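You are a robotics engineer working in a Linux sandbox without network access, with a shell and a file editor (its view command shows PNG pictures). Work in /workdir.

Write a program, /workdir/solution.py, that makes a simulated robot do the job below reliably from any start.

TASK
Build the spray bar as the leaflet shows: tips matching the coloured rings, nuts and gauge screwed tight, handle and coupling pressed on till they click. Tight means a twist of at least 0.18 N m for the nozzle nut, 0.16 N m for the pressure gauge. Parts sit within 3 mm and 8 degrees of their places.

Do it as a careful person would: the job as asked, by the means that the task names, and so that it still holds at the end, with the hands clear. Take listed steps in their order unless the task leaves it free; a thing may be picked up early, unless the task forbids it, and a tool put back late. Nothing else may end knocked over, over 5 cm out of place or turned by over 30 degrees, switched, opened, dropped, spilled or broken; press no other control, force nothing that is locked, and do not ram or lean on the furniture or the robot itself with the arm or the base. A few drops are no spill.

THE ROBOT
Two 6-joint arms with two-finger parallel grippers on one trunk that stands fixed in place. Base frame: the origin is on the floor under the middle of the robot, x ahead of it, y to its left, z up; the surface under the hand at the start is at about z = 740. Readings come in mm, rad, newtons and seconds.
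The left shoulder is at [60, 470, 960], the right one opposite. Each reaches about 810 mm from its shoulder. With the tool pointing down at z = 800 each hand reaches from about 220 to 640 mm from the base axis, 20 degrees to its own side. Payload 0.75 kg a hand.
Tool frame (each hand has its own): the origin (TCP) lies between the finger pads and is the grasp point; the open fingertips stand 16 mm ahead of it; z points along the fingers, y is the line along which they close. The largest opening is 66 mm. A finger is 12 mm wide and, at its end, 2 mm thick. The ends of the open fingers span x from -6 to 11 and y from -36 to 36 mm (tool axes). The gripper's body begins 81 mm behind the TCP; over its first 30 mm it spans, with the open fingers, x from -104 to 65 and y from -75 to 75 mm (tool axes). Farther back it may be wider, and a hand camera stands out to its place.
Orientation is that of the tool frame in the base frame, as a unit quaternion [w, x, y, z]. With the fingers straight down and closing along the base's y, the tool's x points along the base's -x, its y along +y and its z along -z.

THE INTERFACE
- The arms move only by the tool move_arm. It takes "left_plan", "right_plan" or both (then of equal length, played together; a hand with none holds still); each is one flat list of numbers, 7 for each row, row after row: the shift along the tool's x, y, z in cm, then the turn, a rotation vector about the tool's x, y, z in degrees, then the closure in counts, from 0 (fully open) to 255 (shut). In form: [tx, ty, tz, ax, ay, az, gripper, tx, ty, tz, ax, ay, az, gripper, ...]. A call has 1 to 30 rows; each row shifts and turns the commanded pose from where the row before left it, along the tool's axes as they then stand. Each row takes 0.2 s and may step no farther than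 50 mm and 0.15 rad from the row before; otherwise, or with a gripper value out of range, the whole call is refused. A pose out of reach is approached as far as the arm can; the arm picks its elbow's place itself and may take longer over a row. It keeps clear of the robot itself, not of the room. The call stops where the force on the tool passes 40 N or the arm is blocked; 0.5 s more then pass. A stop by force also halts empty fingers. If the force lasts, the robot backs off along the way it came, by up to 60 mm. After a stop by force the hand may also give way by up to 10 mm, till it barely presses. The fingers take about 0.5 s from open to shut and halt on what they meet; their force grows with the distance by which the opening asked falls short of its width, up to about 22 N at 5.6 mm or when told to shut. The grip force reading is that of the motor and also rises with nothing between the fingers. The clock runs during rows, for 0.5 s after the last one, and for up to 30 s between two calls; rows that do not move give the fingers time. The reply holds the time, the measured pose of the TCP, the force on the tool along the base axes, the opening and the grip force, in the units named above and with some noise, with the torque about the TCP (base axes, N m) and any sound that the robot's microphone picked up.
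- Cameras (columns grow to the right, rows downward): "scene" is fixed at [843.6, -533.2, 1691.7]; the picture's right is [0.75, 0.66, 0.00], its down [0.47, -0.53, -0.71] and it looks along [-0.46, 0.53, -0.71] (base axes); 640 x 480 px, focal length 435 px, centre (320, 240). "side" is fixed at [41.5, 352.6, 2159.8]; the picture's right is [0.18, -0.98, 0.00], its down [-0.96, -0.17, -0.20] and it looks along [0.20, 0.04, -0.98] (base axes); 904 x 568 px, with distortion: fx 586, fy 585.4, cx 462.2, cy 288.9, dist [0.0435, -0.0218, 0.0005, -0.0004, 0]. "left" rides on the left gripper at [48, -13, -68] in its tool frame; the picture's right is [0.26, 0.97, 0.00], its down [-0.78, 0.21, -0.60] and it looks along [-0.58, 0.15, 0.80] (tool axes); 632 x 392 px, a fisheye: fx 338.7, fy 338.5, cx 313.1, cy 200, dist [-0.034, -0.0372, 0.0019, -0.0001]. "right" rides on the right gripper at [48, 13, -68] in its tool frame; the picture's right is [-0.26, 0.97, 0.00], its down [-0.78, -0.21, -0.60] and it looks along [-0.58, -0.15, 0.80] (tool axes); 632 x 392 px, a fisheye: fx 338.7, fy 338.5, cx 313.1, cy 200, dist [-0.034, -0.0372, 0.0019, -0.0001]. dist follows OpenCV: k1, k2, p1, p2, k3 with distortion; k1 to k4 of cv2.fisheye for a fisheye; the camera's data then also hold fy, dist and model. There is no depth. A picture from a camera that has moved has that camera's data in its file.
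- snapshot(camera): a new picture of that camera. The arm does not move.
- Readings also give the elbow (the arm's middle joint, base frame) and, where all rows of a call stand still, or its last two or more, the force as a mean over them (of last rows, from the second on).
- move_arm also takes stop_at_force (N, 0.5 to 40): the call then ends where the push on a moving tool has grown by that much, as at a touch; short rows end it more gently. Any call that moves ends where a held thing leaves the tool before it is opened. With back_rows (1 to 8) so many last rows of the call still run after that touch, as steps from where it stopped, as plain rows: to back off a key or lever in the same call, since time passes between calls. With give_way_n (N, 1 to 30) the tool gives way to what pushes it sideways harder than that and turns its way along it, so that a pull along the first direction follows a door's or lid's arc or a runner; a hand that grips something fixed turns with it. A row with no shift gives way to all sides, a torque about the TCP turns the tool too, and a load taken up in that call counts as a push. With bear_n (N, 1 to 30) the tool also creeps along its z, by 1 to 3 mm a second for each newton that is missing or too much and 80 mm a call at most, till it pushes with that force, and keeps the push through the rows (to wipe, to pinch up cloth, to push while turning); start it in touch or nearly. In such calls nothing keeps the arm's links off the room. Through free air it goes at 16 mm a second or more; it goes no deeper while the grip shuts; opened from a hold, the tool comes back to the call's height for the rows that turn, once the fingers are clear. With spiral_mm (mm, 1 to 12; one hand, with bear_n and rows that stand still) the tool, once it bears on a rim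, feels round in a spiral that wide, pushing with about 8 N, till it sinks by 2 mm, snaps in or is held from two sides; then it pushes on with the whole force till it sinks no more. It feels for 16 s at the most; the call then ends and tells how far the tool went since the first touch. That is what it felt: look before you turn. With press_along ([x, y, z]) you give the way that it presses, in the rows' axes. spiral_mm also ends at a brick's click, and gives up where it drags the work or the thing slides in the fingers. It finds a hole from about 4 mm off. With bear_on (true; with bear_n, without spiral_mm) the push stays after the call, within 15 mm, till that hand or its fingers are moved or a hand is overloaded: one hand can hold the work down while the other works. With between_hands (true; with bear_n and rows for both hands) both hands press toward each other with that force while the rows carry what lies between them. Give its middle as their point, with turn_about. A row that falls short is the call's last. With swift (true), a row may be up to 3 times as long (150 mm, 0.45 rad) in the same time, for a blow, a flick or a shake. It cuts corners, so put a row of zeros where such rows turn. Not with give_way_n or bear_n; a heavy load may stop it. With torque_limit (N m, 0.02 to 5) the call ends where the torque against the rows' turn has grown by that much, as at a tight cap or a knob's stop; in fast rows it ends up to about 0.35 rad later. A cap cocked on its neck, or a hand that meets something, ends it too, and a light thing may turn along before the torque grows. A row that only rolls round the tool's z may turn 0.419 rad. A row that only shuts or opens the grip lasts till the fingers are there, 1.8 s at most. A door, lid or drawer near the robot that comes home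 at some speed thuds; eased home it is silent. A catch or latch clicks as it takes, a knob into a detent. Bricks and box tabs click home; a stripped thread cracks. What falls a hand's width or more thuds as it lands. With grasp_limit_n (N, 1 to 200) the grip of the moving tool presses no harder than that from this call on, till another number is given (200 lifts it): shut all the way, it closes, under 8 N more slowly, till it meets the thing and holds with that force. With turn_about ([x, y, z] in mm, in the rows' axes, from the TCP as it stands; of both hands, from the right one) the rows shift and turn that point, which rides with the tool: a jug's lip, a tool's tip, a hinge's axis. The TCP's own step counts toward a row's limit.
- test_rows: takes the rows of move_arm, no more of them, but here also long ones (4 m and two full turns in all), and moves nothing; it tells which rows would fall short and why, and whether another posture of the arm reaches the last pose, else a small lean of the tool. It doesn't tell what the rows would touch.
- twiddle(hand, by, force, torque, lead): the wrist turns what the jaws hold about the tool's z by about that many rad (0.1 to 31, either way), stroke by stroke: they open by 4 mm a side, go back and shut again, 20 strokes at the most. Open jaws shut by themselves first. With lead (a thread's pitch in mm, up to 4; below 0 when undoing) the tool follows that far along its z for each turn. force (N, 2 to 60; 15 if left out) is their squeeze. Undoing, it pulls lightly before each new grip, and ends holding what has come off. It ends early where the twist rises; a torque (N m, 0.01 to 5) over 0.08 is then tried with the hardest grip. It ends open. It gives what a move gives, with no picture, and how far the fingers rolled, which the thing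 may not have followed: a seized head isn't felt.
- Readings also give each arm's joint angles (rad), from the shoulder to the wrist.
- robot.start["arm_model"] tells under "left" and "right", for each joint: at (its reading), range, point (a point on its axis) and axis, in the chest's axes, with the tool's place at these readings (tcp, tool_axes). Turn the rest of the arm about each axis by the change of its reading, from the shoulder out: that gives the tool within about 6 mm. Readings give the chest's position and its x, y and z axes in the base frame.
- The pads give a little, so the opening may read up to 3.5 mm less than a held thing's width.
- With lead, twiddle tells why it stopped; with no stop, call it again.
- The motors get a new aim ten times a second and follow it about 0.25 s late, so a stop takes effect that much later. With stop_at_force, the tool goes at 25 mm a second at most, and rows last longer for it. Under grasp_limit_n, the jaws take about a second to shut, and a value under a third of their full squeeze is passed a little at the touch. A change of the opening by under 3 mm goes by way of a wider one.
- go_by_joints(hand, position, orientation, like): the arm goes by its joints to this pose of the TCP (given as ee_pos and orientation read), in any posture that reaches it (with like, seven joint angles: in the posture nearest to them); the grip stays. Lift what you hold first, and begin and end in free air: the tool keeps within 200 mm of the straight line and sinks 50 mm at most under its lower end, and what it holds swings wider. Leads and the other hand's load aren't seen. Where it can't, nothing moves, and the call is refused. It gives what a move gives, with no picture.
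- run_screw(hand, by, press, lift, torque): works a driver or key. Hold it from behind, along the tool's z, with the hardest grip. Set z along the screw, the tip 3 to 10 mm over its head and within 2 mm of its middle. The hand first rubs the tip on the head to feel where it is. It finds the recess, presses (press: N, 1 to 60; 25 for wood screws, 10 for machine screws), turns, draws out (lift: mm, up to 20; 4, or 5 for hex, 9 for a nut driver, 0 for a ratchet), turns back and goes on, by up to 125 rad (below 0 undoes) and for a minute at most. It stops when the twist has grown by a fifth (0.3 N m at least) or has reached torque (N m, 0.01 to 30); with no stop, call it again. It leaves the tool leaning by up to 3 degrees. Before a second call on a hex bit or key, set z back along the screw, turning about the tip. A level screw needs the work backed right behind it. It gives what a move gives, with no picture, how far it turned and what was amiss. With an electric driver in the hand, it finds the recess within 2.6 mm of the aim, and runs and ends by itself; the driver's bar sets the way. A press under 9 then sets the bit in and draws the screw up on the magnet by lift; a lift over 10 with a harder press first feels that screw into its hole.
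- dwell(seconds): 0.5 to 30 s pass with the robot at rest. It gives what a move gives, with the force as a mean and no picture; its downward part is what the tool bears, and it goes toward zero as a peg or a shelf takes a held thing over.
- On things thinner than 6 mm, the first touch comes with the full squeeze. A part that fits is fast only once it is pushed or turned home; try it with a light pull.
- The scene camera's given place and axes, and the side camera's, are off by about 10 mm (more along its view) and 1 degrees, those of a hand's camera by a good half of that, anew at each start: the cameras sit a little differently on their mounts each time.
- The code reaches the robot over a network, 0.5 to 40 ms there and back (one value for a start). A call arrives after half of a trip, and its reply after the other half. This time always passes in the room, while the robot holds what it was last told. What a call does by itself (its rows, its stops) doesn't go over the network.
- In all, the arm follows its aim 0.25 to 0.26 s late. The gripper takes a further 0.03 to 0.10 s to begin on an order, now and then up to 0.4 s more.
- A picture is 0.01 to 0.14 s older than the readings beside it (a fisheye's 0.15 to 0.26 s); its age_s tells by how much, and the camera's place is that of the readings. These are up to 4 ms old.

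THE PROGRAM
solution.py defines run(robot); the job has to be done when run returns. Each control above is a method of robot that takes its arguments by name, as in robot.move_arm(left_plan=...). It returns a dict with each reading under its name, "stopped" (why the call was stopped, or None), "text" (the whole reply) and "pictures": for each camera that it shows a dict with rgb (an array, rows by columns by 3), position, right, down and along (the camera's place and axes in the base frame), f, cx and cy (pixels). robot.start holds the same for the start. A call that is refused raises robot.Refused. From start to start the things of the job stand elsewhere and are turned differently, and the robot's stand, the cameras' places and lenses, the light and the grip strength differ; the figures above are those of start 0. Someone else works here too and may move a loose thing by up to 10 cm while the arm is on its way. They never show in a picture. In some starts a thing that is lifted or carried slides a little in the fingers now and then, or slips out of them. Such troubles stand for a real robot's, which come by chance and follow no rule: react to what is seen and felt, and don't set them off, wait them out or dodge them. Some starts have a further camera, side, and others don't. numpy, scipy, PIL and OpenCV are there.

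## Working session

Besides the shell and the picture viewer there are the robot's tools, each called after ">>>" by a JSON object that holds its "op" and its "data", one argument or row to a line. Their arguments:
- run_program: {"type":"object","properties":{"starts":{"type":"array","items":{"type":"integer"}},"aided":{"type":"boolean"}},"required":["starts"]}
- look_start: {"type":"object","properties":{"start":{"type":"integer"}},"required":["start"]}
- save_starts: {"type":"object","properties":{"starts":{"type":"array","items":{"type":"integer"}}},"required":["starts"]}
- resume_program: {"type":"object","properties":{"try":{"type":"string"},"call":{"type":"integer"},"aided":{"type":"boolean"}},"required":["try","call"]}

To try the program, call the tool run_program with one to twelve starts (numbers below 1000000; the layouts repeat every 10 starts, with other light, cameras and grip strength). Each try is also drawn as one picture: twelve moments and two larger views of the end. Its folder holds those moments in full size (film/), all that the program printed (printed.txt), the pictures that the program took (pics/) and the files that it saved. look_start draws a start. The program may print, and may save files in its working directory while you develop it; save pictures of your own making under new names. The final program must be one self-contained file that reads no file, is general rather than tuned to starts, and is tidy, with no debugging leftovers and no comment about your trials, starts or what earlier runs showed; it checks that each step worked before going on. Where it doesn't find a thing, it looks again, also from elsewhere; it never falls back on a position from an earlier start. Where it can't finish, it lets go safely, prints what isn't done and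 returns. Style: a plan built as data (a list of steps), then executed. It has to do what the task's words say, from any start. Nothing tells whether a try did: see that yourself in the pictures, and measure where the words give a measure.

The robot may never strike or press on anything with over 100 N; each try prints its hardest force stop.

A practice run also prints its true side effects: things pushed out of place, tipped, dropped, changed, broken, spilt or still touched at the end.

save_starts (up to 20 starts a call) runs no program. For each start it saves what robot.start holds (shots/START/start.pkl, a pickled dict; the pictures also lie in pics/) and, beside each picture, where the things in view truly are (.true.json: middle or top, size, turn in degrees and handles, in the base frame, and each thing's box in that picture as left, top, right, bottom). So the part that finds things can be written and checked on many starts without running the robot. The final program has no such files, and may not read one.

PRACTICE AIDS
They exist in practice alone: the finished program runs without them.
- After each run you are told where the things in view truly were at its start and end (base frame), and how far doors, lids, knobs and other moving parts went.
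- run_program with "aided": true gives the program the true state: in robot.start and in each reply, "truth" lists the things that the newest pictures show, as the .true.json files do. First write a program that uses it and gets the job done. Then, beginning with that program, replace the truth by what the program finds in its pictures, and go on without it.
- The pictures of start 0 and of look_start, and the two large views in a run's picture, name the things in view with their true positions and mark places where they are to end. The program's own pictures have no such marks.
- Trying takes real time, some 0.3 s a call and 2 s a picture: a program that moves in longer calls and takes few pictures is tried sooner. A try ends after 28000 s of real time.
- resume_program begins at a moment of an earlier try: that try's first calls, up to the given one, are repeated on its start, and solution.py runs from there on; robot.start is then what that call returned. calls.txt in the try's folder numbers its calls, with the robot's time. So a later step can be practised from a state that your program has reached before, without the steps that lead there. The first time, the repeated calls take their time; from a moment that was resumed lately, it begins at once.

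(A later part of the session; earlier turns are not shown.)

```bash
                if trouble_to_pick(self.arms, bench.bodies(part.place) + later, part) > max(5, now + 1):
                    self.set_aside(part)

    def set_aside(self, part):
        seat = next(seat for seat in self.empty_seats if seat.kind is part.kind)
        route = Route(self.arms, self.bench, [part], seat.frame(self.bench.bar), aside=True)
        if np.isfinite(route.cost):
            self.fetch(route)
            self.set_down(route.arm, self.hover_with_load(route.arm, route.goals, None, 0)[1])

    def make_room(self, part):
        """Moves what keeps the hand from a part: a neighbour, or an end of the bar. Tells whether it moved anything."""
        bench, bodies = self.bench, self.bench.bodies(part.place)
        options = [(trouble_to_pick(self.arms, bodies, part) - 1, None, ())]
        for other in bench.parts():
            if 14 < flat_distance(other.place, part.place) < 170:
                rest = [body for body in bodies if body[1] is not other.frame]
                cost = trouble_to_pick(self.arms, rest, part) + trouble_to_pick(self.arms, bench.bodies(other.place), other) / 4
                options.append((cost, self.set_aside, (other,)))
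        for y, pivot in (FEET, FEET[::-1]):
            motion = bench.bar @ turned_about(Y * pivot, spin(Z, 45 / (y - pivot))) @ inv(bench.bar)
            bar = motion @ bench.bar
            rest = [(shape, bar if shape is bench.built else frame) for shape, frame in bodies]
            others = Room([other.body for other in bench.parts()] + [(BOARD, np.eye(4))])
            if norm(apply(bar, Y * 30)[:2] - (0, 30)) < 35 and others.kept(bar[None], BAR.points, -9)[0] > 1:
                options.append((trouble_to_pick(self.arms, rest, part) + 1, self.slide_bar, (y, motion)))
        _, action, arguments = min(options, key=lambda option: option[0])
        if action:
            action(*arguments)
        return bool(action)

    def slide_bar(self, y, motion):
        """Takes the bar by its sides over one of its feet and slides it about the other one."""
        bench, width = self.bench, 39
        frames = bench.bar @ upright((0, y, 32), 90) @ pose(spin(Z, np.array([0, np.pi])))[:, None] \
            @ pose(spin(Y, LEANS[np.abs(LEANS) < 0.4])) @ shift(-PAD)
        room = Room([body for body in bench.bodies() if body[0] is not bench.built])
        arm = min(self.arms, key=lambda arm: flat_distance(arm.model.shoulder, frames[0, 0, :3, 3]))
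        best = cheapest(arm, frames, hand_costs(arm, room, frames, width) + hand_costs(arm, room, motion @ frames, width))
        if not best:
            raise Trouble("the bar is out of reach")
        tool = frames[best]
        self.travel(arm, raised(tool, 90), opening_for(width))
        self.glide(arm, raised(tool, 12), pace=0.5)
        self.come_down(arm, tool, 2.0)
        self.check(arm, arm.close())
        self.glide(arm, motion @ tool, pace=0.12, gain=0)
        self.check(arm, arm.release(opening_for(width)))
        bench.bar = levelled(arm.tool @ inv(tool) @ bench.bar)
        self.rise(arm, 90, rest=2)
        self.look(arm)

    # ------------------------------------------------------------ putting parts in

    def put_in(self, seat):
        """Brings a part to the seat, by way of the mat if it must change hands or be stood up, and puts it in."""
        bench, kind = self.bench, seat.kind
        self.search(lambda: self.at_hand([kind], 0.25), 3)
        for _ in range(5):
            if not self.search(lambda: bench.parts(kind), 14):
                raise Trouble(f"no {kind.name} is to be seen")
            bar = bench.bar
            route = Route(self.arms, bench, bench.parts(kind), seat.frame(bar))
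            if route.cost > 3 * RELAY and self.make_room(route.part):
                continue
            if np.isinf(route.cost):
                route.part.belief *= 0.6
                bench.suspect(route.part.place, 60)
                raise Trouble(f"the {kind.name} is out of reach")
            self.fetch(route)
            arm = route.arm
            goal, frame, seen = self.hover_with_load(arm, route.goals, route.seat[:3, 3], seat.clear - seat.rest + 18)
            if goal.seat:
                self.insert(arm, seat, inv(bar) @ frame, seen)
                return self.inspect(arm, seat)
            self.set_down(arm, frame)
        raise Trouble(f"the {kind.name} does not get to its place")

    def insert(self, arm, seat, posture, bar):
        """Lowers the load into its seat, trying a little to each side where it stands on the rim, and lets go."""
        load = arm.load
        below = [frame for other, frame in self.mounted.items() if other.y == seat.y]
        centre = (below[-1][:3, 3] - Y * seat.y) * (1, 1, 0) if seat.kind in TIPS else 0
        arm.heard = ""
        for attempt, peck in enumerate(self.PECKS):
            if attempt:
                self.glide(arm, at(seat.clear + 18), pace=0.4, rest=2)
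                bar = self.look(arm, stock=False)[1]
            place = apply(bar, posture[:3, 3] + centre + peck * seat.play)
            tool = pose(levelled(bar)[:3, :3] @ posture[:3, :3], place) @ inv(load.frame)
            foot = apply(load.frame, -Z * seat.kind.foot)

            def at(height):
                return raised(tool, height - seat.rest)

            if seat.clear > seat.mouth:
                self.come_down(arm, at(seat.clear + 3), 2.0, foot)
            self.come_down(arm, at(seat.mouth + 3), 0.6 * seat.play, foot)
            self.glide(arm, at(seat.mouth - 5.5), pace=0.1, gain=0)
            if arm.miss(at(seat.mouth), foot)[2] < -2.5:
                break
        else:
            raise Trouble(f"the {seat.kind.name} does not find its way in")
        if seat.clicks:
            for depth in (3, 9, 14, 19, 24):
                if "snap" not in arm.heard:
                    self.glide(arm, at(seat.rest - depth), pace=0.15, gain=0)
            if "snap" not in arm.heard:
                raise Trouble(f"the {seat.kind.name} does not click")
        elif seat.mouth - seat.rest > 7:
            self.glide(arm, at(seat.rest + 2.5), pace=0.15, gain=0)
            if arm.miss(at(seat.rest), foot)[2] > 6:
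                raise Trouble(f"the {seat.kind.name} jams on its way in")
        self.check(arm, arm.release(opening_for(load.width)))

    def inspect(self, arm, seat):
        """Looks whether the part sits in its seat."""
        bench, kind = self.bench, seat.kind
        self.rise(arm, 45, rest=2)
        view, bar = self.look(arm, stock=False)
        frame, others = seat.frame(bar), bench.fixtures()
        fit = locate(view, kind.shape, frame, trust((0.8, 0.8, 2), (3, 3, 3)), others)
        off = gap(fit.frame, frame)
        if fit.score < 0.35 or abs(off[2]) > 3 or norm(off[3:5]) > 0.2:
            fit = locate(view, kind.shape, raised(frame, 8), trust((4, 4, 10), (15, 15, 10)), others, 3000, 1)
            if fit.score > 0.45:
                bench.loose.append(Part(kind, fit.frame, 0.7))
            bench.suspect(frame[:3, 3], 70)
            raise Trouble(f"the {kind.name} does not sit in its place")
        self._mount(seat, seat.frame(np.eye(4)) @ shift(bar[:3, :3].T @ off[:3] * (0.7, 0.7, 0)))

    # ------------------------------------------------------------ screwing

    def tighten(self, seat, thread):
        """Turns a part stroke by stroke, pushing it onto its thread, till the wrist feels that it is tight."""
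        bench, kind, width = self.bench, seat.kind, seat.kind.grips[0][0]
        frame = seat.frame(bench.bar)
        arm, start, sweep = best_stroke(self.arms, Room(bench.bodies(), frame[:3, 3]), kind, frame)
        if not arm:
            raise Trouble(f"no hand can turn the {kind.name}")
        self.travel(arm, raised(start, 45), opening_for(width))
        axis = seat.frame(self.look(arm, stock=False)[1])[:3, 3]
        start = shift(axis - frame[:3, 3]) @ start
        plumb = start[2, 2] < -0.995

        def arc(first, last, push=0.0, lead=0.0):
            angles = np.linspace(first, last, 3 + int(abs(last - first) / 0.05))[1:]
            return arm.model.angles(np.array([raised(turned_about(axis, spin(Z, -angle)) @ start, -push - lead * angle)
                                              for angle in angles]))

        self.glide(arm, raised(start, 10), pace=0.5)
        self.come_down(arm, start, 1.5)
        turned, tight = 0.0, False
        while not tight:
            if turned > 2 * thread.free + 6:
                raise Trouble(f"the {kind.name} does not get tight")
            if turned:
                self.check(arm, arm.follow(arc(angle, 0), 2.8 if plumb else 1.2, swift=True))
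            self.check(arm, arm.close(thread.squeeze))
            if not -4.5 < arm.opening - width < 1.5:
                raise Trouble(f"the fingers did not close on the {kind.name} as they should")
            angle, push = 0.0, 3 - arm.miss(start)[2]
            while not tight and angle < sweep - 0.05:
                step = min(sweep - angle, max(thread.free - turned, 0.2))
                self.check(arm, arm.follow(arc(angle, angle + step, push, 0.25), 1.6 if plumb else 1.0, gain=0,
                                           way=Arm.PUSHING if plumb else None, swift=True))
                angle, turned = angle + step, turned + step
                tight = arm.twist > thread.torque
            self.check(arm, arm.release(opening_for(width)))
        self.rise(arm, 45)
        self._mount(seat, seat.frame(np.eye(4), seat.rest - thread.sink))


def make_plan(job, tips):
    """The leaflet's steps, in its order."""
    nozzles = list(enumerate(NOZZLES, 1))
    strainers = [Seat(STRAINER, y, 78, 78, 54, 1.3) for y in NOZZLES]
    sprays = [Seat(tip, y, 86.7, 86.7, 80.7, 1.9) for tip, y in zip(tips, NOZZLES)]
    nuts = [Seat(NUT, y, 103.1, 80, 73, 1.5) for y in NOZZLES]
    gauge = Seat(GAUGE, PORT, 66, 66, 57, 1.9)
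    coupling = Seat(COUPLING, INLET, 81, 81, 58, 1.7, clicks=True)
    handle = Seat(HANDLE, VALVE, 74, 74, 64.8, 1.3, clicks=True)
    plan = [Step("lay out the parts", job.lay_out, (strainers + sprays + nuts + [gauge, coupling, handle],))]
    for seats in (strainers, sprays):
        plan += [Step(f"put a {seat.kind.name} in nozzle {n}", job.put_in, (seat,)) for n, seat in enumerate(seats, 1)]
    for n, seat in enumerate(nuts, 1):
        plan += [Step(f"put a nut on nozzle {n}", job.put_in, (seat,)),
                 Step(f"tighten the nut on nozzle {n}", job.tighten, (seat, Thread(4, 11.2, 0.27, 200)))]
    return plan + [Step("put the gauge in its port", job.put_in, (gauge,)),
                   Step("tighten the gauge", job.tighten, (gauge, Thread(3, 12.8, 0.26, 17))),
                   Step("press the coupling on", job.put_in, (coupling,)),
                   Step("press the handle on", job.put_in, (handle,))]


def carry_out(job, step, attempts=6):
    """Does a step, freeing the hands and beginning again after any trouble. Tells whether it is done."""
    for attempt in range(attempts):
        try:
            if attempt:
                job.free_hands()
            step.action(*step.arguments)
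            return True
        except Trouble as trouble:
            print(f"{step.words}: {trouble}")
    return False


def run(robot):
    job = Job(robot)
    plan = make_plan(job, job.survey())
    while plan and carry_out(job, plan[0]):
        plan.pop(0)
    job.free_hands()
    for arm in job.arms:
        job.park(arm)
    print("not done: " + "; ".join(step.words for step in plan) if plan else "the spray bar is built")
EOF
python - <<'EOF'
def sub(f,a,b):
    s=open(f).read(); assert s.count(a)==1,(f,a,s.count(a)); open(f,'w').write(s.replace(a,b))
import os; os.chdir('/workdir')
sub('src/_head.py','from dataclasses','from collections.abc import Callable\nfrom dataclasses')
sub('src/d_things.py','PORT, VALVE, INLET = -215, 213, 275\n','PORT, VALVE, INLET = -215, 213, 275\nFEET = (-176, 236)\n')
sub('src/d_things.py','for y in (-176, 236)]','for y in FEET]')
sub('src/g_arm.py','''    SAG = np''','''    PUSHING = np.array([0.0, -1.0, 1.0, 0.0, -1.0, 1.0])       # the joints' ways while screwing something down
    SAG = np''')
sub('src/j_bench.py','''    merit: float = 0.0      # how good the sighting was that its frame comes from
''','''    merit: float = 0.0      # how good the sighting was that its frame comes from
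    fresh: bool = False     # whether the latest view showed it
''')
sub('src/j_bench.py','''            part.belief += weight * (scores.get(part, 0.0) - part.belief)
''','''            part.belief += weight * (scores.get(part, 0.0) - part.belief)
            part.fresh = part in scores
''')
sub('src/j_bench.py','''        """Fits the bar in a view and keeps up with it if it has slid."""''','''        """The bar's frame as a view shows it; keeps up with the bar if it has slid."""''')
sub('src/j_bench.py','''        if fit.score > 0.4 and fit.count > 40:
            self.bar = levelled(fit.frame)
        return fit
''','''        if fit.score < 0.35 or fit.count < 40:
            return self.bar
        self.bar = levelled(fit.frame)
        return fit.frame
''')
EOF
cat > dev/harness.py <<'EOF'
"""Development only: runs the sources with logging and checkpoints."""
import lib, pickle, time, sys, traceback
from lib import *
from rec import Rec
G=lib.__dict__; R=None; LOG=None
def log(*a):
    print('[%d %.0fs]'%(R.n,R.t),*a,file=LOG,flush=True)
class R2(Rec):
    t=0
    def dump(s,name,kw,r):
        if isinstance(r,dict) and 'time' in r: s.t=r['time']
        Rec.dump(s,name,kw,r)
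def f3(v): return '(%s)'%' '.join('%.1f'%x for x in v)
def wrap_(owner,name,after=None,before=None):
    old=getattr(owner,name) if not isinstance(owner,dict) else owner[name]
    def new(*a,**k):
        c=before(*a,**k) if before else None; t=time.process_time(); r=old(*a,**k)
        if after: after(r,c,time.process_time()-t,*a,**k)
        return r
    static=not isinstance(owner,dict) and isinstance(owner.__dict__.get(name),staticmethod)
    if isinstance(owner,dict): owner[name]=new
    else: setattr(owner,name,staticmethod(new) if static else new)
FITS=[]
def a_place(r,c,dt,m,view,*a): 
    g=gap(m.tool(view.angles),c); log('  board %s %.2f/%d moved %s'%(r,view.board.score,view.board.count,f3(g[:3])))
def a_look(r,c,dt,job,arm,stock=True):
    view,bar=r; b=job.bench
    R.note('view',(view.frame,None))
    for shape,f in [(b.built,bar)]+arm.cargo+[p.body for p in b.loose if stock and p.fresh]: R.note('fit',(view.frame,shape,f))
    log('  look',arm.side,'bar',f3(bar[:3,3]),'%.2f'%np.degrees(np.arctan2(bar[1,0],bar[0,0])),'cpu %.1f'%dt,*(['%s %.2f %s%s'%(p.kind.name,p.belief,f3(p.place),' t%.0f'%np.degrees(np.arccos(min(1,p.frame[2,2]))) if p.frame[2,2]<.995 else '') for p in b.loose if p.fresh] if stock else []))
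def a_locate(r,c,dt,view,shape,*a,**k): FITS.append(r)
def a_study(r,c,dt,arm,view):
    g=gap(arm.load.frame,c); log('  load',f3(arm.load.frame[:3,3]),'change',f3(g[:3]),f3(np.degrees(g[3:])),'wide %.2f/%d'%(FITS[-1].score,FITS[-1].count))
def a_bar(r,c,dt,b,view,held): log('  barfit',['%.2f/%d'%(f.score,f.count) for f in FITS[c:]])
def a_glide(r,c,dt,arm,goal,**k):
    h=arm.side; log('  glide to',f3(apply(goal,PAD)),'miss',f3(arm.miss(goal)),'Fz',arm.reply[h+'_force'][2],'w',arm.opening,r or '',arm.heard)
def a_go(r,c,dt,job,arm,goal,*a): log(' go',arm.side,f3(goal[:3,3]),'lean %.0f'%np.degrees(angle_between(goal[:3,2],-Z)),'miss',f3(arm.miss(goal)),'q',arm.angles)
def a_route(r,c,dt,route,*a,**k): log(' route',route.kind.name,f3(route.part.place),route.arm.side,'cost %.1f'%route.cost,'goals',len(route.goals),'cpu %.1f'%dt)
def a_follow(r,c,dt,arm,path,*a,**k):
    if sys._getframe(2).f_code.co_name=='tighten':
        goal=arm.model.tool(path[-1]); h=arm.side
        log('  stroke q5 %.2f'%arm.angles[5],'twist %.2f'%arm.twist,'miss',f3(arm.miss(goal)),'lag5 %.0f'%((arm.angles-arm.aim)[5]*1000),'F',arm.reply[h+'_force'],'T',arm.reply[h+'_torque'],'w',arm.opening,r or '',arm.heard)
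def a_close(r,c,dt,arm,*a): log('  closed',arm.opening,arm.reply[arm.side+'_gripper_force'],f3(apply(arm.tool,PAD)))
def a_mount(r,c,dt,job,seat,frame): log(' mounted',seat.kind.name,f3(frame[:3,3]),'%.2f/%d'%(FITS[-1].score,FITS[-1].count),f3(FITS[-1].frame[:3,3]),'tilt %.1f'%np.degrees(angle_between(FITS[-1].frame[:3,2],Z)))
wrap_(Calibration,'place',a_place,lambda m,view,*a:m.tool(view.angles))
wrap_(Hands,'look',a_look); wrap_(G,'locate',a_locate); wrap_(Hands,'_study_load',a_study,lambda arm,view:arm.load.frame)
wrap_(Bench,'follow_bar',a_bar,lambda *a:len(FITS)); wrap_(Arm,'glide',a_glide); wrap_(Hands,'_go',a_go); wrap_(Route,'__init__',a_route)
wrap_(Arm,'follow',a_follow); wrap_(Arm,'close',a_close); wrap_(Job,'_mount',a_mount)
wrap_(G,'find_mount',lambda r,c,dt,*a:log('mount %.2f'%r[1],f3(r[0][:3,3])))
wrap_(G,'find_easel',lambda r,c,dt,*a:log('easel %.2f'%r.score,f3(r.frame[:3,3])))
for n in('set_aside','make_room','slide_bar'): wrap_(Job,n,None,lambda job,*a,n=n:log(n,*[(x.kind.name,f3(x.place)) for x in a if isinstance(x,Part)]))
_tr=Trouble.__init__
def _trouble(s,*a): _tr(s,*a); log('TROUBLE',*a)
Trouble.__init__=_trouble
SHARED={**{k.name:k for k in KINDS},'BAR':BAR}
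class P(pickle.Pickler):
    def persistent_id(s,o):
        if o is R: return 'robot'
        if isinstance(o,(Kind,Shape)): return next((n for n,v in SHARED.items() if v is o),None)
class U(pickle.Unpickler):
    def persistent_load(s,n): return R if n=='robot' else SHARED[n]
def begin(robot):
    global R,LOG
    R=R2(robot); LOG=open('trace.txt','w'); return R
def keep(job,plan,name):
    for a in job.arms:
        if a.last_view is not None: a.last_view.image=a.last_view.soft=a.last_view.rgb=None
    with open(name,'wb') as f: P(f).dump((R.n,job,plan))
def restore(path):
    R.n,job,plan=U(open(path,'rb')).load(); return job,plan
def main(robot,resume=None,until=None,only=None):
    begin(robot); t0=time.time()
    try:
        if resume: job,plan=restore(resume)
        else: job=Job(R); plan=make_plan(job,job.survey())
        if only: plan=[s for s in plan if any(o in s.words for o in only)]
        while plan and not (until and until in plan[0].words):
            log('STEP',plan[0].words); keep(job,plan,'ck%d.pkl'%R.n)
            if not carry_out(job,plan[0]): break
            plan.pop(0)
        log('END'); keep(job,plan,'ck%d.pkl'%R.n)
        job.free_hands()
        for arm in job.arms: job.park(arm)
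        print('left:',len(plan),'real %.0f s'%(time.time()-t0))
    except Exception: log(traceback.format_exc()); print(traceback.format_exc()[-900:])
EOF
cat > solution.py <<'EOF'
import sys; sys.path.insert(0,'/workdir/dev')
import harness
def run(robot): harness.main(robot,until='strainer in nozzle 3')
EOF
cd dev; python -c "import harness"
```

```text
(no output)
```

>>> {"op": "run_program", "data": {
  "starts": [30,31]
}}

```text
start 30: the program ran to its end; ended at 143 s after 80 calls; force stops 0; side effects: none; picture: runs/019_start30/film.png
truly, at the start (base frame, mm): nozzle strainer middle [283.0, -54.0, 764.0], turned 147.0 degrees; red spray tip middle [304.0, -131.0, 759.0], turned 51.0 degrees; nozzle strainer middle [382.0, 194.0, 764.0], turned -36.0 degrees; yellow spray tip middle [574.0, -7.0, 759.0], turned 126.0 degrees; nozzle strainer middle [304.0, 0.0, 764.0], turned -163.0 degrees; blue spray tip middle [574.0, -271.0, 759.0], turned 57.0 degrees; nozzle strainer middle [542.0, 161.0, 764.0], turned -89.0 degrees; yellow spray tip middle [562.0, -218.0, 759.0], turned 41.0 degrees; nozzle strainer middle [292.0, 83.0, 764.0], turned -167.0 degrees; red spray tip middle [387.0, -360.0, 759.0], turned 129.0 degrees; nozzle nut middle [358.0, 342.0, 760.0], turned -151.0 degrees; nozzle nut middle [517.0, 264.0, 760.0], turned 13.0 degrees; nozzle nut middle [648.0, 257.0, 752.0], turned -41.0 degrees; nozzle nut middle [274.0, 265.0, 760.0], turned -24.0 degrees; nozzle nut middle [638.0, 165.0, 752.0], turned 27.0 degrees; pressure gauge middle [317.0, -405.0, 771.0], turned 141.0 degrees
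truly, at the end (base frame, mm): nozzle strainer middle [283.0, -54.0, 764.0], turned 147.0 degrees; red spray tip middle [304.0, -131.0, 759.0], turned 51.0 degrees; nozzle strainer middle [382.0, 194.0, 764.0], turned -36.0 degrees; yellow spray tip middle [574.0, -7.0, 759.0], turned 126.0 degrees; nozzle strainer middle [470.0, -225.0, 818.0], turned 161.0 degrees; blue spray tip middle [574.0, -271.0, 759.0], turned 57.0 degrees; nozzle strainer middle [542.0, 161.0, 764.0], turned -89.0 degrees; yellow spray tip middle [562.0, -218.0, 759.0], turned 41.0 degrees; nozzle strainer middle [470.0, -155.0, 818.0], turned 170.0 degrees; red spray tip middle [387.0, -360.0, 759.0], turned 129.0 degrees; nozzle nut middle [358.0, 342.0, 760.0], turned -151.0 degrees; nozzle nut middle [517.0, 264.0, 760.0], turned 13.0 degrees; nozzle nut middle [648.0, 257.0, 752.0], turned -41.0 degrees; nozzle nut middle [274.0, 265.0, 760.0], turned -24.0 degrees; nozzle nut middle [638.0, 165.0, 752.0], turned 27.0 degrees; pressure gauge middle [317.0, -405.0, 771.0], turned 141.0 degrees
left: 22 real 211 s

start 31: the program ran to its end; ended at 227 s after 126 calls; force stops 0; side effects: none; picture: runs/019_start31/film.png
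truly, at the start (base frame, mm): nozzle strainer middle [398.0, 362.0, 764.0], turned 109.0 degrees; red spray tip middle [616.0, 7.0, 759.0], turned 15.0 degrees; nozzle strainer middle [399.0, 459.0, 756.0], turned 32.0 degrees; yellow spray tip middle [353.0, -351.0, 759.0], turned -123.0 degrees; nozzle strainer middle [438.0, 7.0, 764.0], turned 101.0 degrees; blue spray tip middle [318.0, -190.0, 759.0], turned -80.0 degrees; nozzle strainer middle [342.0, 270.0, 764.0], turned -167.0 degrees; yellow spray tip middle [423.0, -35.0, 759.0], turned -20.0 degrees; nozzle strainer middle [596.0, 213.0, 764.0], turned -70.0 degrees; red spray tip middle [392.0, -97.0, 759.0], turned -23.0 degrees; nozzle nut middle [675.0, 178.0, 752.0], turned 45.0 degrees; nozzle nut middle [432.0, 302.0, 760.0], turned -144.0 degrees; nozzle nut middle [357.0, 95.0, 760.0], turned -19.0 degrees; nozzle nut middle [695.0, 256.0, 752.0], turned 89.0 degrees; nozzle nut middle [523.0, 378.0, 760.0], turned -177.0 degrees; pressure gauge middle [589.0, -481.0, 771.0], turned 81.0 degrees
truly, at the end (base frame, mm): nozzle strainer middle [398.0, 362.0, 764.0], turned 109.0 degrees; red spray tip middle [616.0, 7.0, 759.0], turned 15.0 degrees; nozzle strainer middle [511.0, -153.0, 818.0], turned -52.0 degrees; yellow spray tip middle [353.0, -351.0, 759.0], turned -123.0 degrees; nozzle strainer middle [517.0, -222.0, 818.0], turned 71.0 degrees; blue spray tip middle [318.0, -190.0, 759.0], turned -80.0 degrees; nozzle strainer middle [342.0, 270.0, 764.0], turned -167.0 degrees; yellow spray tip middle [423.0, -35.0, 759.0], turned -20.0 degrees; nozzle strainer middle [596.0, 213.0, 764.0], turned -70.0 degrees; red spray tip middle [392.0, -97.0, 759.0], turned -23.0 degrees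; nozzle nut middle [675.0, 178.0, 752.0], turned 45.0 degrees; nozzle nut middle [432.0, 302.0, 760.0], turned -144.0 degrees; nozzle nut middle [357.0, 95.0, 760.0], turned -19.0 degrees; nozzle nut middle [695.0, 256.0, 752.0], turned 89.0 degrees; nozzle nut middle [523.0, 378.0, 760.0], turned -177.0 degrees; pressure gauge middle [589.0, -481.0, 771.0], turned 81.0 degrees
put a strainer in nozzle 2: the strainer does not sit in its place
left: 22 real 338 s
```

```bash
cd /workdir; ls; ls src dev runs | head -120; wc -l src/*.py; cat runs/019_start30/trace.txt
```

```text
dev
pics
runs
sheet.py
shots
solution.py
src
start0
truth.py
v
zoom.py
dev:
__pycache__
a.py
an1.py
an10.py
an2.py
an3.py
an4.py
an5.py
an6.py
an7.py
an8.py
an9.py
b0.pkl
ba.py
ba2.py
c0.pkl
cam0.py
cover.py
easels.pkl
exp.py
grid.py
harness.py
kin.py
lagshow.py
lay.py
lib.py
m6.pkl
o1.txt
o2.txt
rec.py
s1.pkl
s1.py
s10.py
s11.py
s11_20.pkl
s11_25.pkl
s12.py
s13.py
s14.pkl
s14.py
s15.py
s16.py
s17.py
s2.py
s3.py
s4.py
s5.py
s6.py
s7.py
s8.pkl
s8.py
s9.py
show.py
stepshow.py
t1.py
t10.py
t2.py
t3.pkl
t3.py
t4.py
t5.pkl
t5.py
t6.py
t7.py
t8.py
t9.py
tools.py
truth.pkl

runs:
002_start8
003_start0
004_start0
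004_start11
005_start0
006_start0
006_start4
007_start0
008_start0
009_start0
010_start0
011_start0
012_start0
013_start0
014_start0
015_start0
016_start0
017_start20
017_start21
017_start22
017_start23
017_start24
017_start25
017_start26
017_start27
017_start28
017_start29
018_start1
019_start30
019_start31

src:
_head.py
a_geometry.py
b_chain.py
c_shapes.py
d_things.py
e_vision.py
f_calibration.py
g_arm.py
h_finding.py
i_room.py
j_bench.py
k_planning.py
l_hands.py
m_job.py
   12 src/_head.py
   87 src/a_geometry.py
   64 src/b_chain.py
  110 src/c_shapes.py
  100 src/d_things.py
  232 src/e_vision.py
   97 src/f_calibration.py
  129 src/g_arm.py
  131 src/h_finding.py
   57 src/i_room.py
  109 src/j_bench.py
  232 src/k_planning.py
  210 src/l_hands.py
  290 src/m_job.py
 1860 total
[6 9s] mount 0.90 (52.6 11.6 -70.8)
[6 9s]   board True 0.73/733 moved (-467.7 81.1 -0.3)
[6 9s]   board True 0.69/828 moved (-1.0 -0.7 0.9)
[6 9s]   board True 0.70/474 moved (0.2 0.0 0.2)
[13 22s] mount 0.89 (47.8 -9.7 -66.7)
[13 22s]   board True 0.75/667 moved (-469.8 82.0 -3.2)
[13 22s]   board True 0.60/808 moved (-0.1 -1.4 -0.3)
[13 22s]   board True 0.69/268 moved (0.4 -2.1 -0.3)
[13 22s] easel 0.68 (175.3 -33.1 1.9)
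[13 22s]   barfit ['0.60/217']
[13 22s]   barfit ['0.65/444']
[13 22s]   barfit ['0.68/319']
[13 22s]   barfit ['0.63/168']
[13 22s]   barfit ['0.57/449']
[13 22s]   barfit ['0.66/163']
[13 22s] STEP lay out the parts
[14 34s]  go left (-74.5 322.8 157.7) lean 1 miss (-1.2 0.7 -2.8) q [-0.59  1.11  1.56 -0.03  1.13 -0.82]
[15 34s]   board True 0.75/65 moved (0.9 0.2 -0.1)
[15 34s]   barfit ['0.74/107']
[15 34s]   look left bar (0.3 -1.1 -0.6) -0.24 cpu 0.6 yellow tip 0.61 (104.5 78.1 7.6) nut 0.69 (180.5 341.6 3.4) nut 0.66 (47.9 348.8 11.5) strainer 0.31 (-87.7 279.0 28.6) nut 0.46 (-112.1 426.7 12.3)
[16 36s]  go left (-139.2 514.9 242.5) lean 3 miss (-2.2 -0.1 -1.4) q [-0.15  1.63  1.89 -0.    1.32 -0.15]
[17 40s]  go right (-53.6 -403.0 184.8) lean 8 miss (3.3 -0.8 3.7) q [ 0.03  1.34  1.76 -0.17  1.07 -1.81]
[18 40s]   board True 0.71/351 moved (1.6 -1.6 1.0)
[18 40s]   barfit ['0.64/174']
[18 40s]   look right bar (1.1 1.1 -0.3) -0.24 cpu 0.7 coupling 0.71 (-174.7 -137.3 19.8) handle 0.60 (-84.0 -70.1 9.1) red tip 0.32 (-166.1 -45.8 7.1) red tip 0.41 (-83.0 -275.3 7.3)
[19 43s]  go right (-26.9 -447.6 148.5) lean 11 miss (-2.2 0.5 -2.2) q [-0.08  1.24  1.79 -0.2   0.87 -2.19]
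[20 43s]   board True 0.80/203 moved (1.2 0.5 0.3)
[20 43s]   barfit ['0.00/0']
[20 43s]   look right bar (1.1 1.1 -0.0) -0.24 cpu 0.3 red tip 0.62 (-82.9 -274.8 7.0) gauge 0.40 (-153.1 -320.0 33.4)
[21 47s]  go right (-139.3 -344.7 242.3) lean 1 miss (1.0 -1.2 -1.6) q [ 0.15  1.62  1.88 -0.    1.32  0.15]
[22 50s]  go left (9.4 452.6 131.6) lean 6 miss (4.0 -1.1 5.2) q [-0.18  1.03  1.51 -0.14  1.04  1.06]
[23 50s]   board True 0.66/184 moved (-0.7 1.0 -0.7)
[23 50s]   barfit ['0.57/250']
[23 50s]   look left bar (-1.9 1.1 -0.6) -0.23 cpu 0.8 nut 0.73 (169.9 246.6 3.0) yellow tip 0.63 (103.6 76.0 7.7) strainer 0.52 (71.7 245.5 29.2) nut 0.76 (179.7 340.1 3.4) nut 0.68 (46.9 348.3 12.1)
[24 53s]  go left (-39.7 512.3 210.8) lean 9 miss (-2.4 -0.6 -2.9) q [-0.18  1.25  1.59  0.12  1.29  1.4 ]
[25 53s]   board True 0.75/337 moved (0.2 -1.2 -0.3)
[25 53s]   barfit ['0.53/88']
[25 53s]   look left bar (-0.5 -1.3 -0.1) -0.14 cpu 1.4 strainer 0.49 (-177.4 168.2 29.1) strainer 0.52 (71.5 246.0 29.3) nut 0.68 (47.1 348.2 11.9) strainer 0.40 (-88.2 278.7 28.6) nut 0.54 (-112.1 426.5 12.0)
[26 57s]  go left (-44.7 557.3 141.5) lean 1 miss (1.6 0.1 2.3) q [ 0.03  1.2   1.74 -0.05  1.05  2.04]
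[27 57s]   board True 0.69/272 moved (-0.4 -0.0 0.3)
[27 57s]   barfit ['0.61/59']
[27 57s]   look left bar (2.7 -2.7 -0.1) 0.56 cpu 1.0 strainer 0.50 (-177.4 168.2 29.1) nut 0.55 (-196.8 347.8 11.3) strainer 0.48 (-88.0 278.4 29.0) nut 0.67 (-112.3 425.7 11.9)
[28 61s]  go left (-17.6 480.5 159.9) lean 18 miss (1.6 0.5 0.4) q [-0.03  1.19  1.7  -0.39  0.97  1.36]
[29 61s]   board True 0.70/222 moved (0.0 0.8 -0.3)
[29 61s]   barfit ['0.50/431']
[29 61s]   look left bar (0.3 -3.4 -1.1) 0.05 cpu 0.8 nut 0.74 (170.4 245.8 2.5) yellow tip 0.63 (103.6 76.0 7.7) strainer 0.50 (72.1 244.3 28.7) nut 0.77 (179.7 340.1 3.4) nut 0.71 (-196.5 348.2 11.1) nut 0.71 (47.1 347.6 11.7)
[30 64s]  go left (-53.9 515.2 156.3) lean 5 miss (-2.6 0.0 -3.3) q [-0.14  1.23  1.74  0.05  1.1   1.37]
[31 64s]   board True 0.76/323 moved (0.1 -1.2 0.3)
[31 64s]   barfit ['0.73/38']
[31 64s]   look left bar (0.3 -3.4 -0.0) 0.05 cpu 1.6 strainer 0.52 (-177.4 168.2 29.1) strainer 0.40 (-165.9 85.1 28.5) strainer 0.52 (72.1 244.7 28.8) nut 0.73 (47.3 347.4 11.7) strainer 0.51 (-88.3 279.0 29.1) nut 0.67 (-112.3 425.7 11.9)
[32 68s]  go left (-3.9 461.6 136.3) lean 1 miss (3.3 -2.2 3.0) q [-0.21  1.04  1.52 -0.04  1.1   1.3 ]
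[33 68s]   board True 0.70/352 moved (-0.3 1.0 -0.2)
[33 68s]   barfit ['0.65/146']
[33 68s]   look left bar (-0.5 -4.1 -0.6) -0.11 cpu 1.0 nut 0.76 (170.3 246.6 2.4) yellow tip 0.65 (104.0 76.0 7.5) strainer 0.51 (71.8 245.2 28.8) nut 0.72 (47.0 348.3 11.9) nut 0.74 (-112.2 426.5 12.3)
[34 71s]  go left (-8.2 509.8 181.6) lean 3 miss (0.4 0.9 -0.4) q [-0.07  1.14  1.52 -0.09  1.2   1.46]
[35 71s]   board True 0.65/548 moved (-0.0 -0.1 -0.6)
[35 71s]   barfit ['0.56/267']
[35 71s]   look left bar (-0.1 -4.3 -0.6) 0.03 cpu 0.9 nut 0.76 (170.2 245.4 2.1) strainer 0.50 (71.8 244.9 29.0) nut 0.68 (47.0 347.6 11.6) strainer 0.53 (-88.1 279.1 29.3)
[36 74s]  go left (102.9 545.4 157.8) lean 1 miss (-2.7 0.0 -0.7) q [ 0.01  0.76  0.99 -0.06  1.36  1.24]
[37 74s]   board True 0.65/172 moved (0.5 0.3 0.6)
[37 74s]   barfit ['0.00/0']
[37 74s]   look left bar (-0.1 -4.3 -0.0) 0.03 cpu 0.4 nut 0.74 (170.7 243.2 2.0) nut 0.78 (180.2 338.5 3.4) nut 0.77 (-111.0 425.8 12.0)
[38 78s]  go left (49.2 479.2 134.8) lean 0 miss (0.6 2.0 -3.5) q [-0.14  0.89  1.3  -0.03  1.18 -0.02]
[39 78s]   board False 0.87/28 moved (-0.3 -0.4 -0.0)
[39 78s]   barfit ['0.00/0']
[39 78s]   look left bar (-0.1 -4.3 -0.0) 0.03 cpu 0.4 strainer 0.52 (71.4 245.5 28.9) nut 0.72 (46.7 347.6 11.9)
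[39 78s] STEP put a strainer in nozzle 1
[39 78s]  route strainer (-165.9 85.1 28.5) right cost 0.0 goals 1 cpu 1.1
[40 84s]  go left (-139.8 515.7 241.7) lean 2 miss (-1.8 0.2 -0.7) q [-0.15  1.63  1.89 -0.    1.32 -0.15]
[41 88s]  go right (-164.0 87.2 97.5) lean 0 miss (-0.8 -2.8 1.6) q [ 1.11  0.66  1.   -0.    1.19  0.25]
[42 88s]   board True 0.84/224 moved (-2.2 -0.6 1.0)
[42 88s]   barfit ['0.49/147']
[42 88s]   look right bar (-2.4 -0.8 0.3) -0.42 cpu 0.9 handle 0.74 (-84.0 -69.9 9.1) strainer 0.57 (-166.5 84.8 30.0) strainer 0.35 (-187.0 31.2 28.5) nut 0.70 (170.7 243.2 2.0)
[43 90s]   glide to (-166.5 84.8 38.5) miss (2.4 2.2 2.3) Fz 3.0 w 32.9  
[44 92s]   glide to (-166.5 84.8 26.5) miss (-0.1 -0.1 -1.3) Fz 3.1 w 32.9  
[45 92s]   closed 17.7 21.3 (-166.9 84.6 25.0)
[46 94s]   glide to (-166.9 84.6 65.0) miss (0.0 -0.7 -3.1) Fz -7.2 w 17.7  
[47 97s]  go right (2.7 -143.5 135.6) lean 0 miss (-3.2 3.2 -1.8) q [0.54 0.87 1.26 0.   1.17 0.28]
[48 97s]   board True 0.82/100 moved (-0.1 0.1 -0.3)
[48 97s]   load (2.9 -0.0 10.5) change (0.1 -0.0 -0.6) (-0.6 -0.6 -0.0) wide 0.52/46
[48 97s]   barfit ['0.43/344']
[48 97s]   look right bar (-0.3 -0.1 0.5) -0.45 cpu 0.1
[49 99s]   glide to (-1.6 -140.4 104.3) miss (1.4 -1.9 1.0) Fz 2.9 w 17.7  
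[50 100s]   glide to (-2.3 -139.5 113.3) miss (0.5 -0.2 -2.0) Fz -6.9 w 17.7  
[51 101s]   glide to (-2.3 -139.5 104.3) miss (-0.1 0.2 3.3) Fz 3.6 w 17.7  
[52 102s]   glide to (-1.9 -140.0 113.3) miss (-0.4 -0.1 -1.6) Fz -5.9 w 17.7  
[53 104s]   glide to (-1.9 -140.0 104.3) miss (0.5 -0.0 1.2) Fz 4.2 w 17.7  
[54 105s]   glide to (-1.6 -140.4 95.8) miss (0.6 0.5 0.8) Fz 4.3 w 17.7  
[55 107s]   glide to (-1.6 -140.4 79.8) miss (1.0 0.2 1.4) Fz 4.6 w 17.7  
[58 111s]   glide to (-0.4 -139.1 126.1) miss (0.7 -0.0 -1.3) Fz -6.8 w 32.9  
[59 111s]   board True 0.78/96 moved (-0.0 0.1 -0.1)
[59 111s]   barfit ['0.69/359']
[59 111s]   look right bar (0.2 0.6 0.4) -0.00 cpu 0.1
[59 111s]  mounted strainer (-0.3 -139.9 82.4) 0.75/57 (-0.4 -139.4 85.3) tilt 0.1
[59 111s] STEP put a strainer in nozzle 2
[59 111s]  route strainer (-177.4 168.2 29.1) right cost 0.2 goals 1 cpu 0.8
[60 114s]  go right (-176.9 168.9 97.8) lean 10 miss (0.6 -0.6 0.8) q [ 1.2   0.47  0.65 -0.05  1.21  0.26]
[61 114s]   board True 0.85/248 moved (-0.3 -0.2 0.2)
[61 114s]   barfit ['0.63/128']
[61 114s]   look right bar (1.0 -0.4 -0.0) 0.15 cpu 1.1 strainer 0.59 (-178.6 167.7 30.1) strainer 0.54 (-88.0 279.0 28.9) strainer 0.08 (146.2 71.9 1.7) t77
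[62 117s]   glide to (-178.4 167.9 38.7) miss (0.3 0.2 0.7) Fz 1.0 w 32.9  
[63 118s]   glide to (-178.4 167.9 26.7) miss (-0.3 -1.0 -1.3) Fz 4.7 w 32.9  
[64 119s]   closed 17.7 21.3 (-178.5 166.8 24.9)
[65 121s]   glide to (-178.5 166.8 64.9) miss (-0.1 0.5 -4.1) Fz -6.8 w 17.7  
[66 124s]  go right (1.1 -68.9 135.9) lean 5 miss (-1.3 -1.1 4.8) q [ 0.67  0.81  1.13 -0.01  1.14  0.15]
[67 124s]   board True 0.79/109 moved (0.0 -0.2 -0.2)
[67 124s]   load (2.4 -0.0 11.1) change (0.5 -0.0 -0.2) (-0.7 -0.4 0.3) wide 0.50/48
[67 124s]   barfit ['0.64/524']
[67 124s]   look right bar (0.2 0.3 -0.1) 0.01 cpu 0.1
[68 126s]   glide to (-0.1 -69.9 104.3) miss (-0.8 -0.1 -3.9) Fz 1.3 w 17.7  
[69 128s]   glide to (0.3 -69.8 113.3) miss (0.3 1.6 0.2) Fz -6.6 w 17.7  
[70 129s]   glide to (0.3 -69.8 104.3) miss (-0.7 1.7 3.0) Fz 5.0 w 17.7  
[71 130s]   glide to (0.4 -70.8 113.3) miss (0.1 0.6 -0.6) Fz -6.4 w 17.7  
[72 131s]   glide to (0.4 -70.8 104.3) miss (-0.3 -0.3 -0.5) Fz 4.0 w 17.7  
[73 133s]   glide to (-0.1 -69.9 95.8) miss (-0.3 -1.1 -1.3) Fz 3.8 w 17.7  
[74 134s]   glide to (-0.1 -69.9 79.8) miss (-1.2 -0.1 0.0) Fz 3.4 w 17.7  
[77 138s]   glide to (-1.1 -69.9 124.2) miss (0.2 0.2 -1.3) Fz -7.1 w 32.9  
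[78 138s]   board True 0.86/105 moved (0.0 0.1 -0.1)
[78 138s]   barfit ['0.60/415']
[78 138s]   look right bar (0.3 0.1 0.0) -0.01 cpu 0.1
[78 138s]  mounted strainer (-0.8 -69.9 82.4) 0.70/57 (-1.0 -69.9 84.6) tilt 0.4
[78 138s] END
[79 140s]   glide to (-0.9 -69.7 167.8) miss (-1.4 -1.0 -0.6) Fz -6.4 w 32.9  
[80 143s]  go right (-139.3 -345.6 241.6) lean 2 miss (0.4 0.5 -1.3) q [0.14 1.63 1.89 0.01 1.3  0.14]
```

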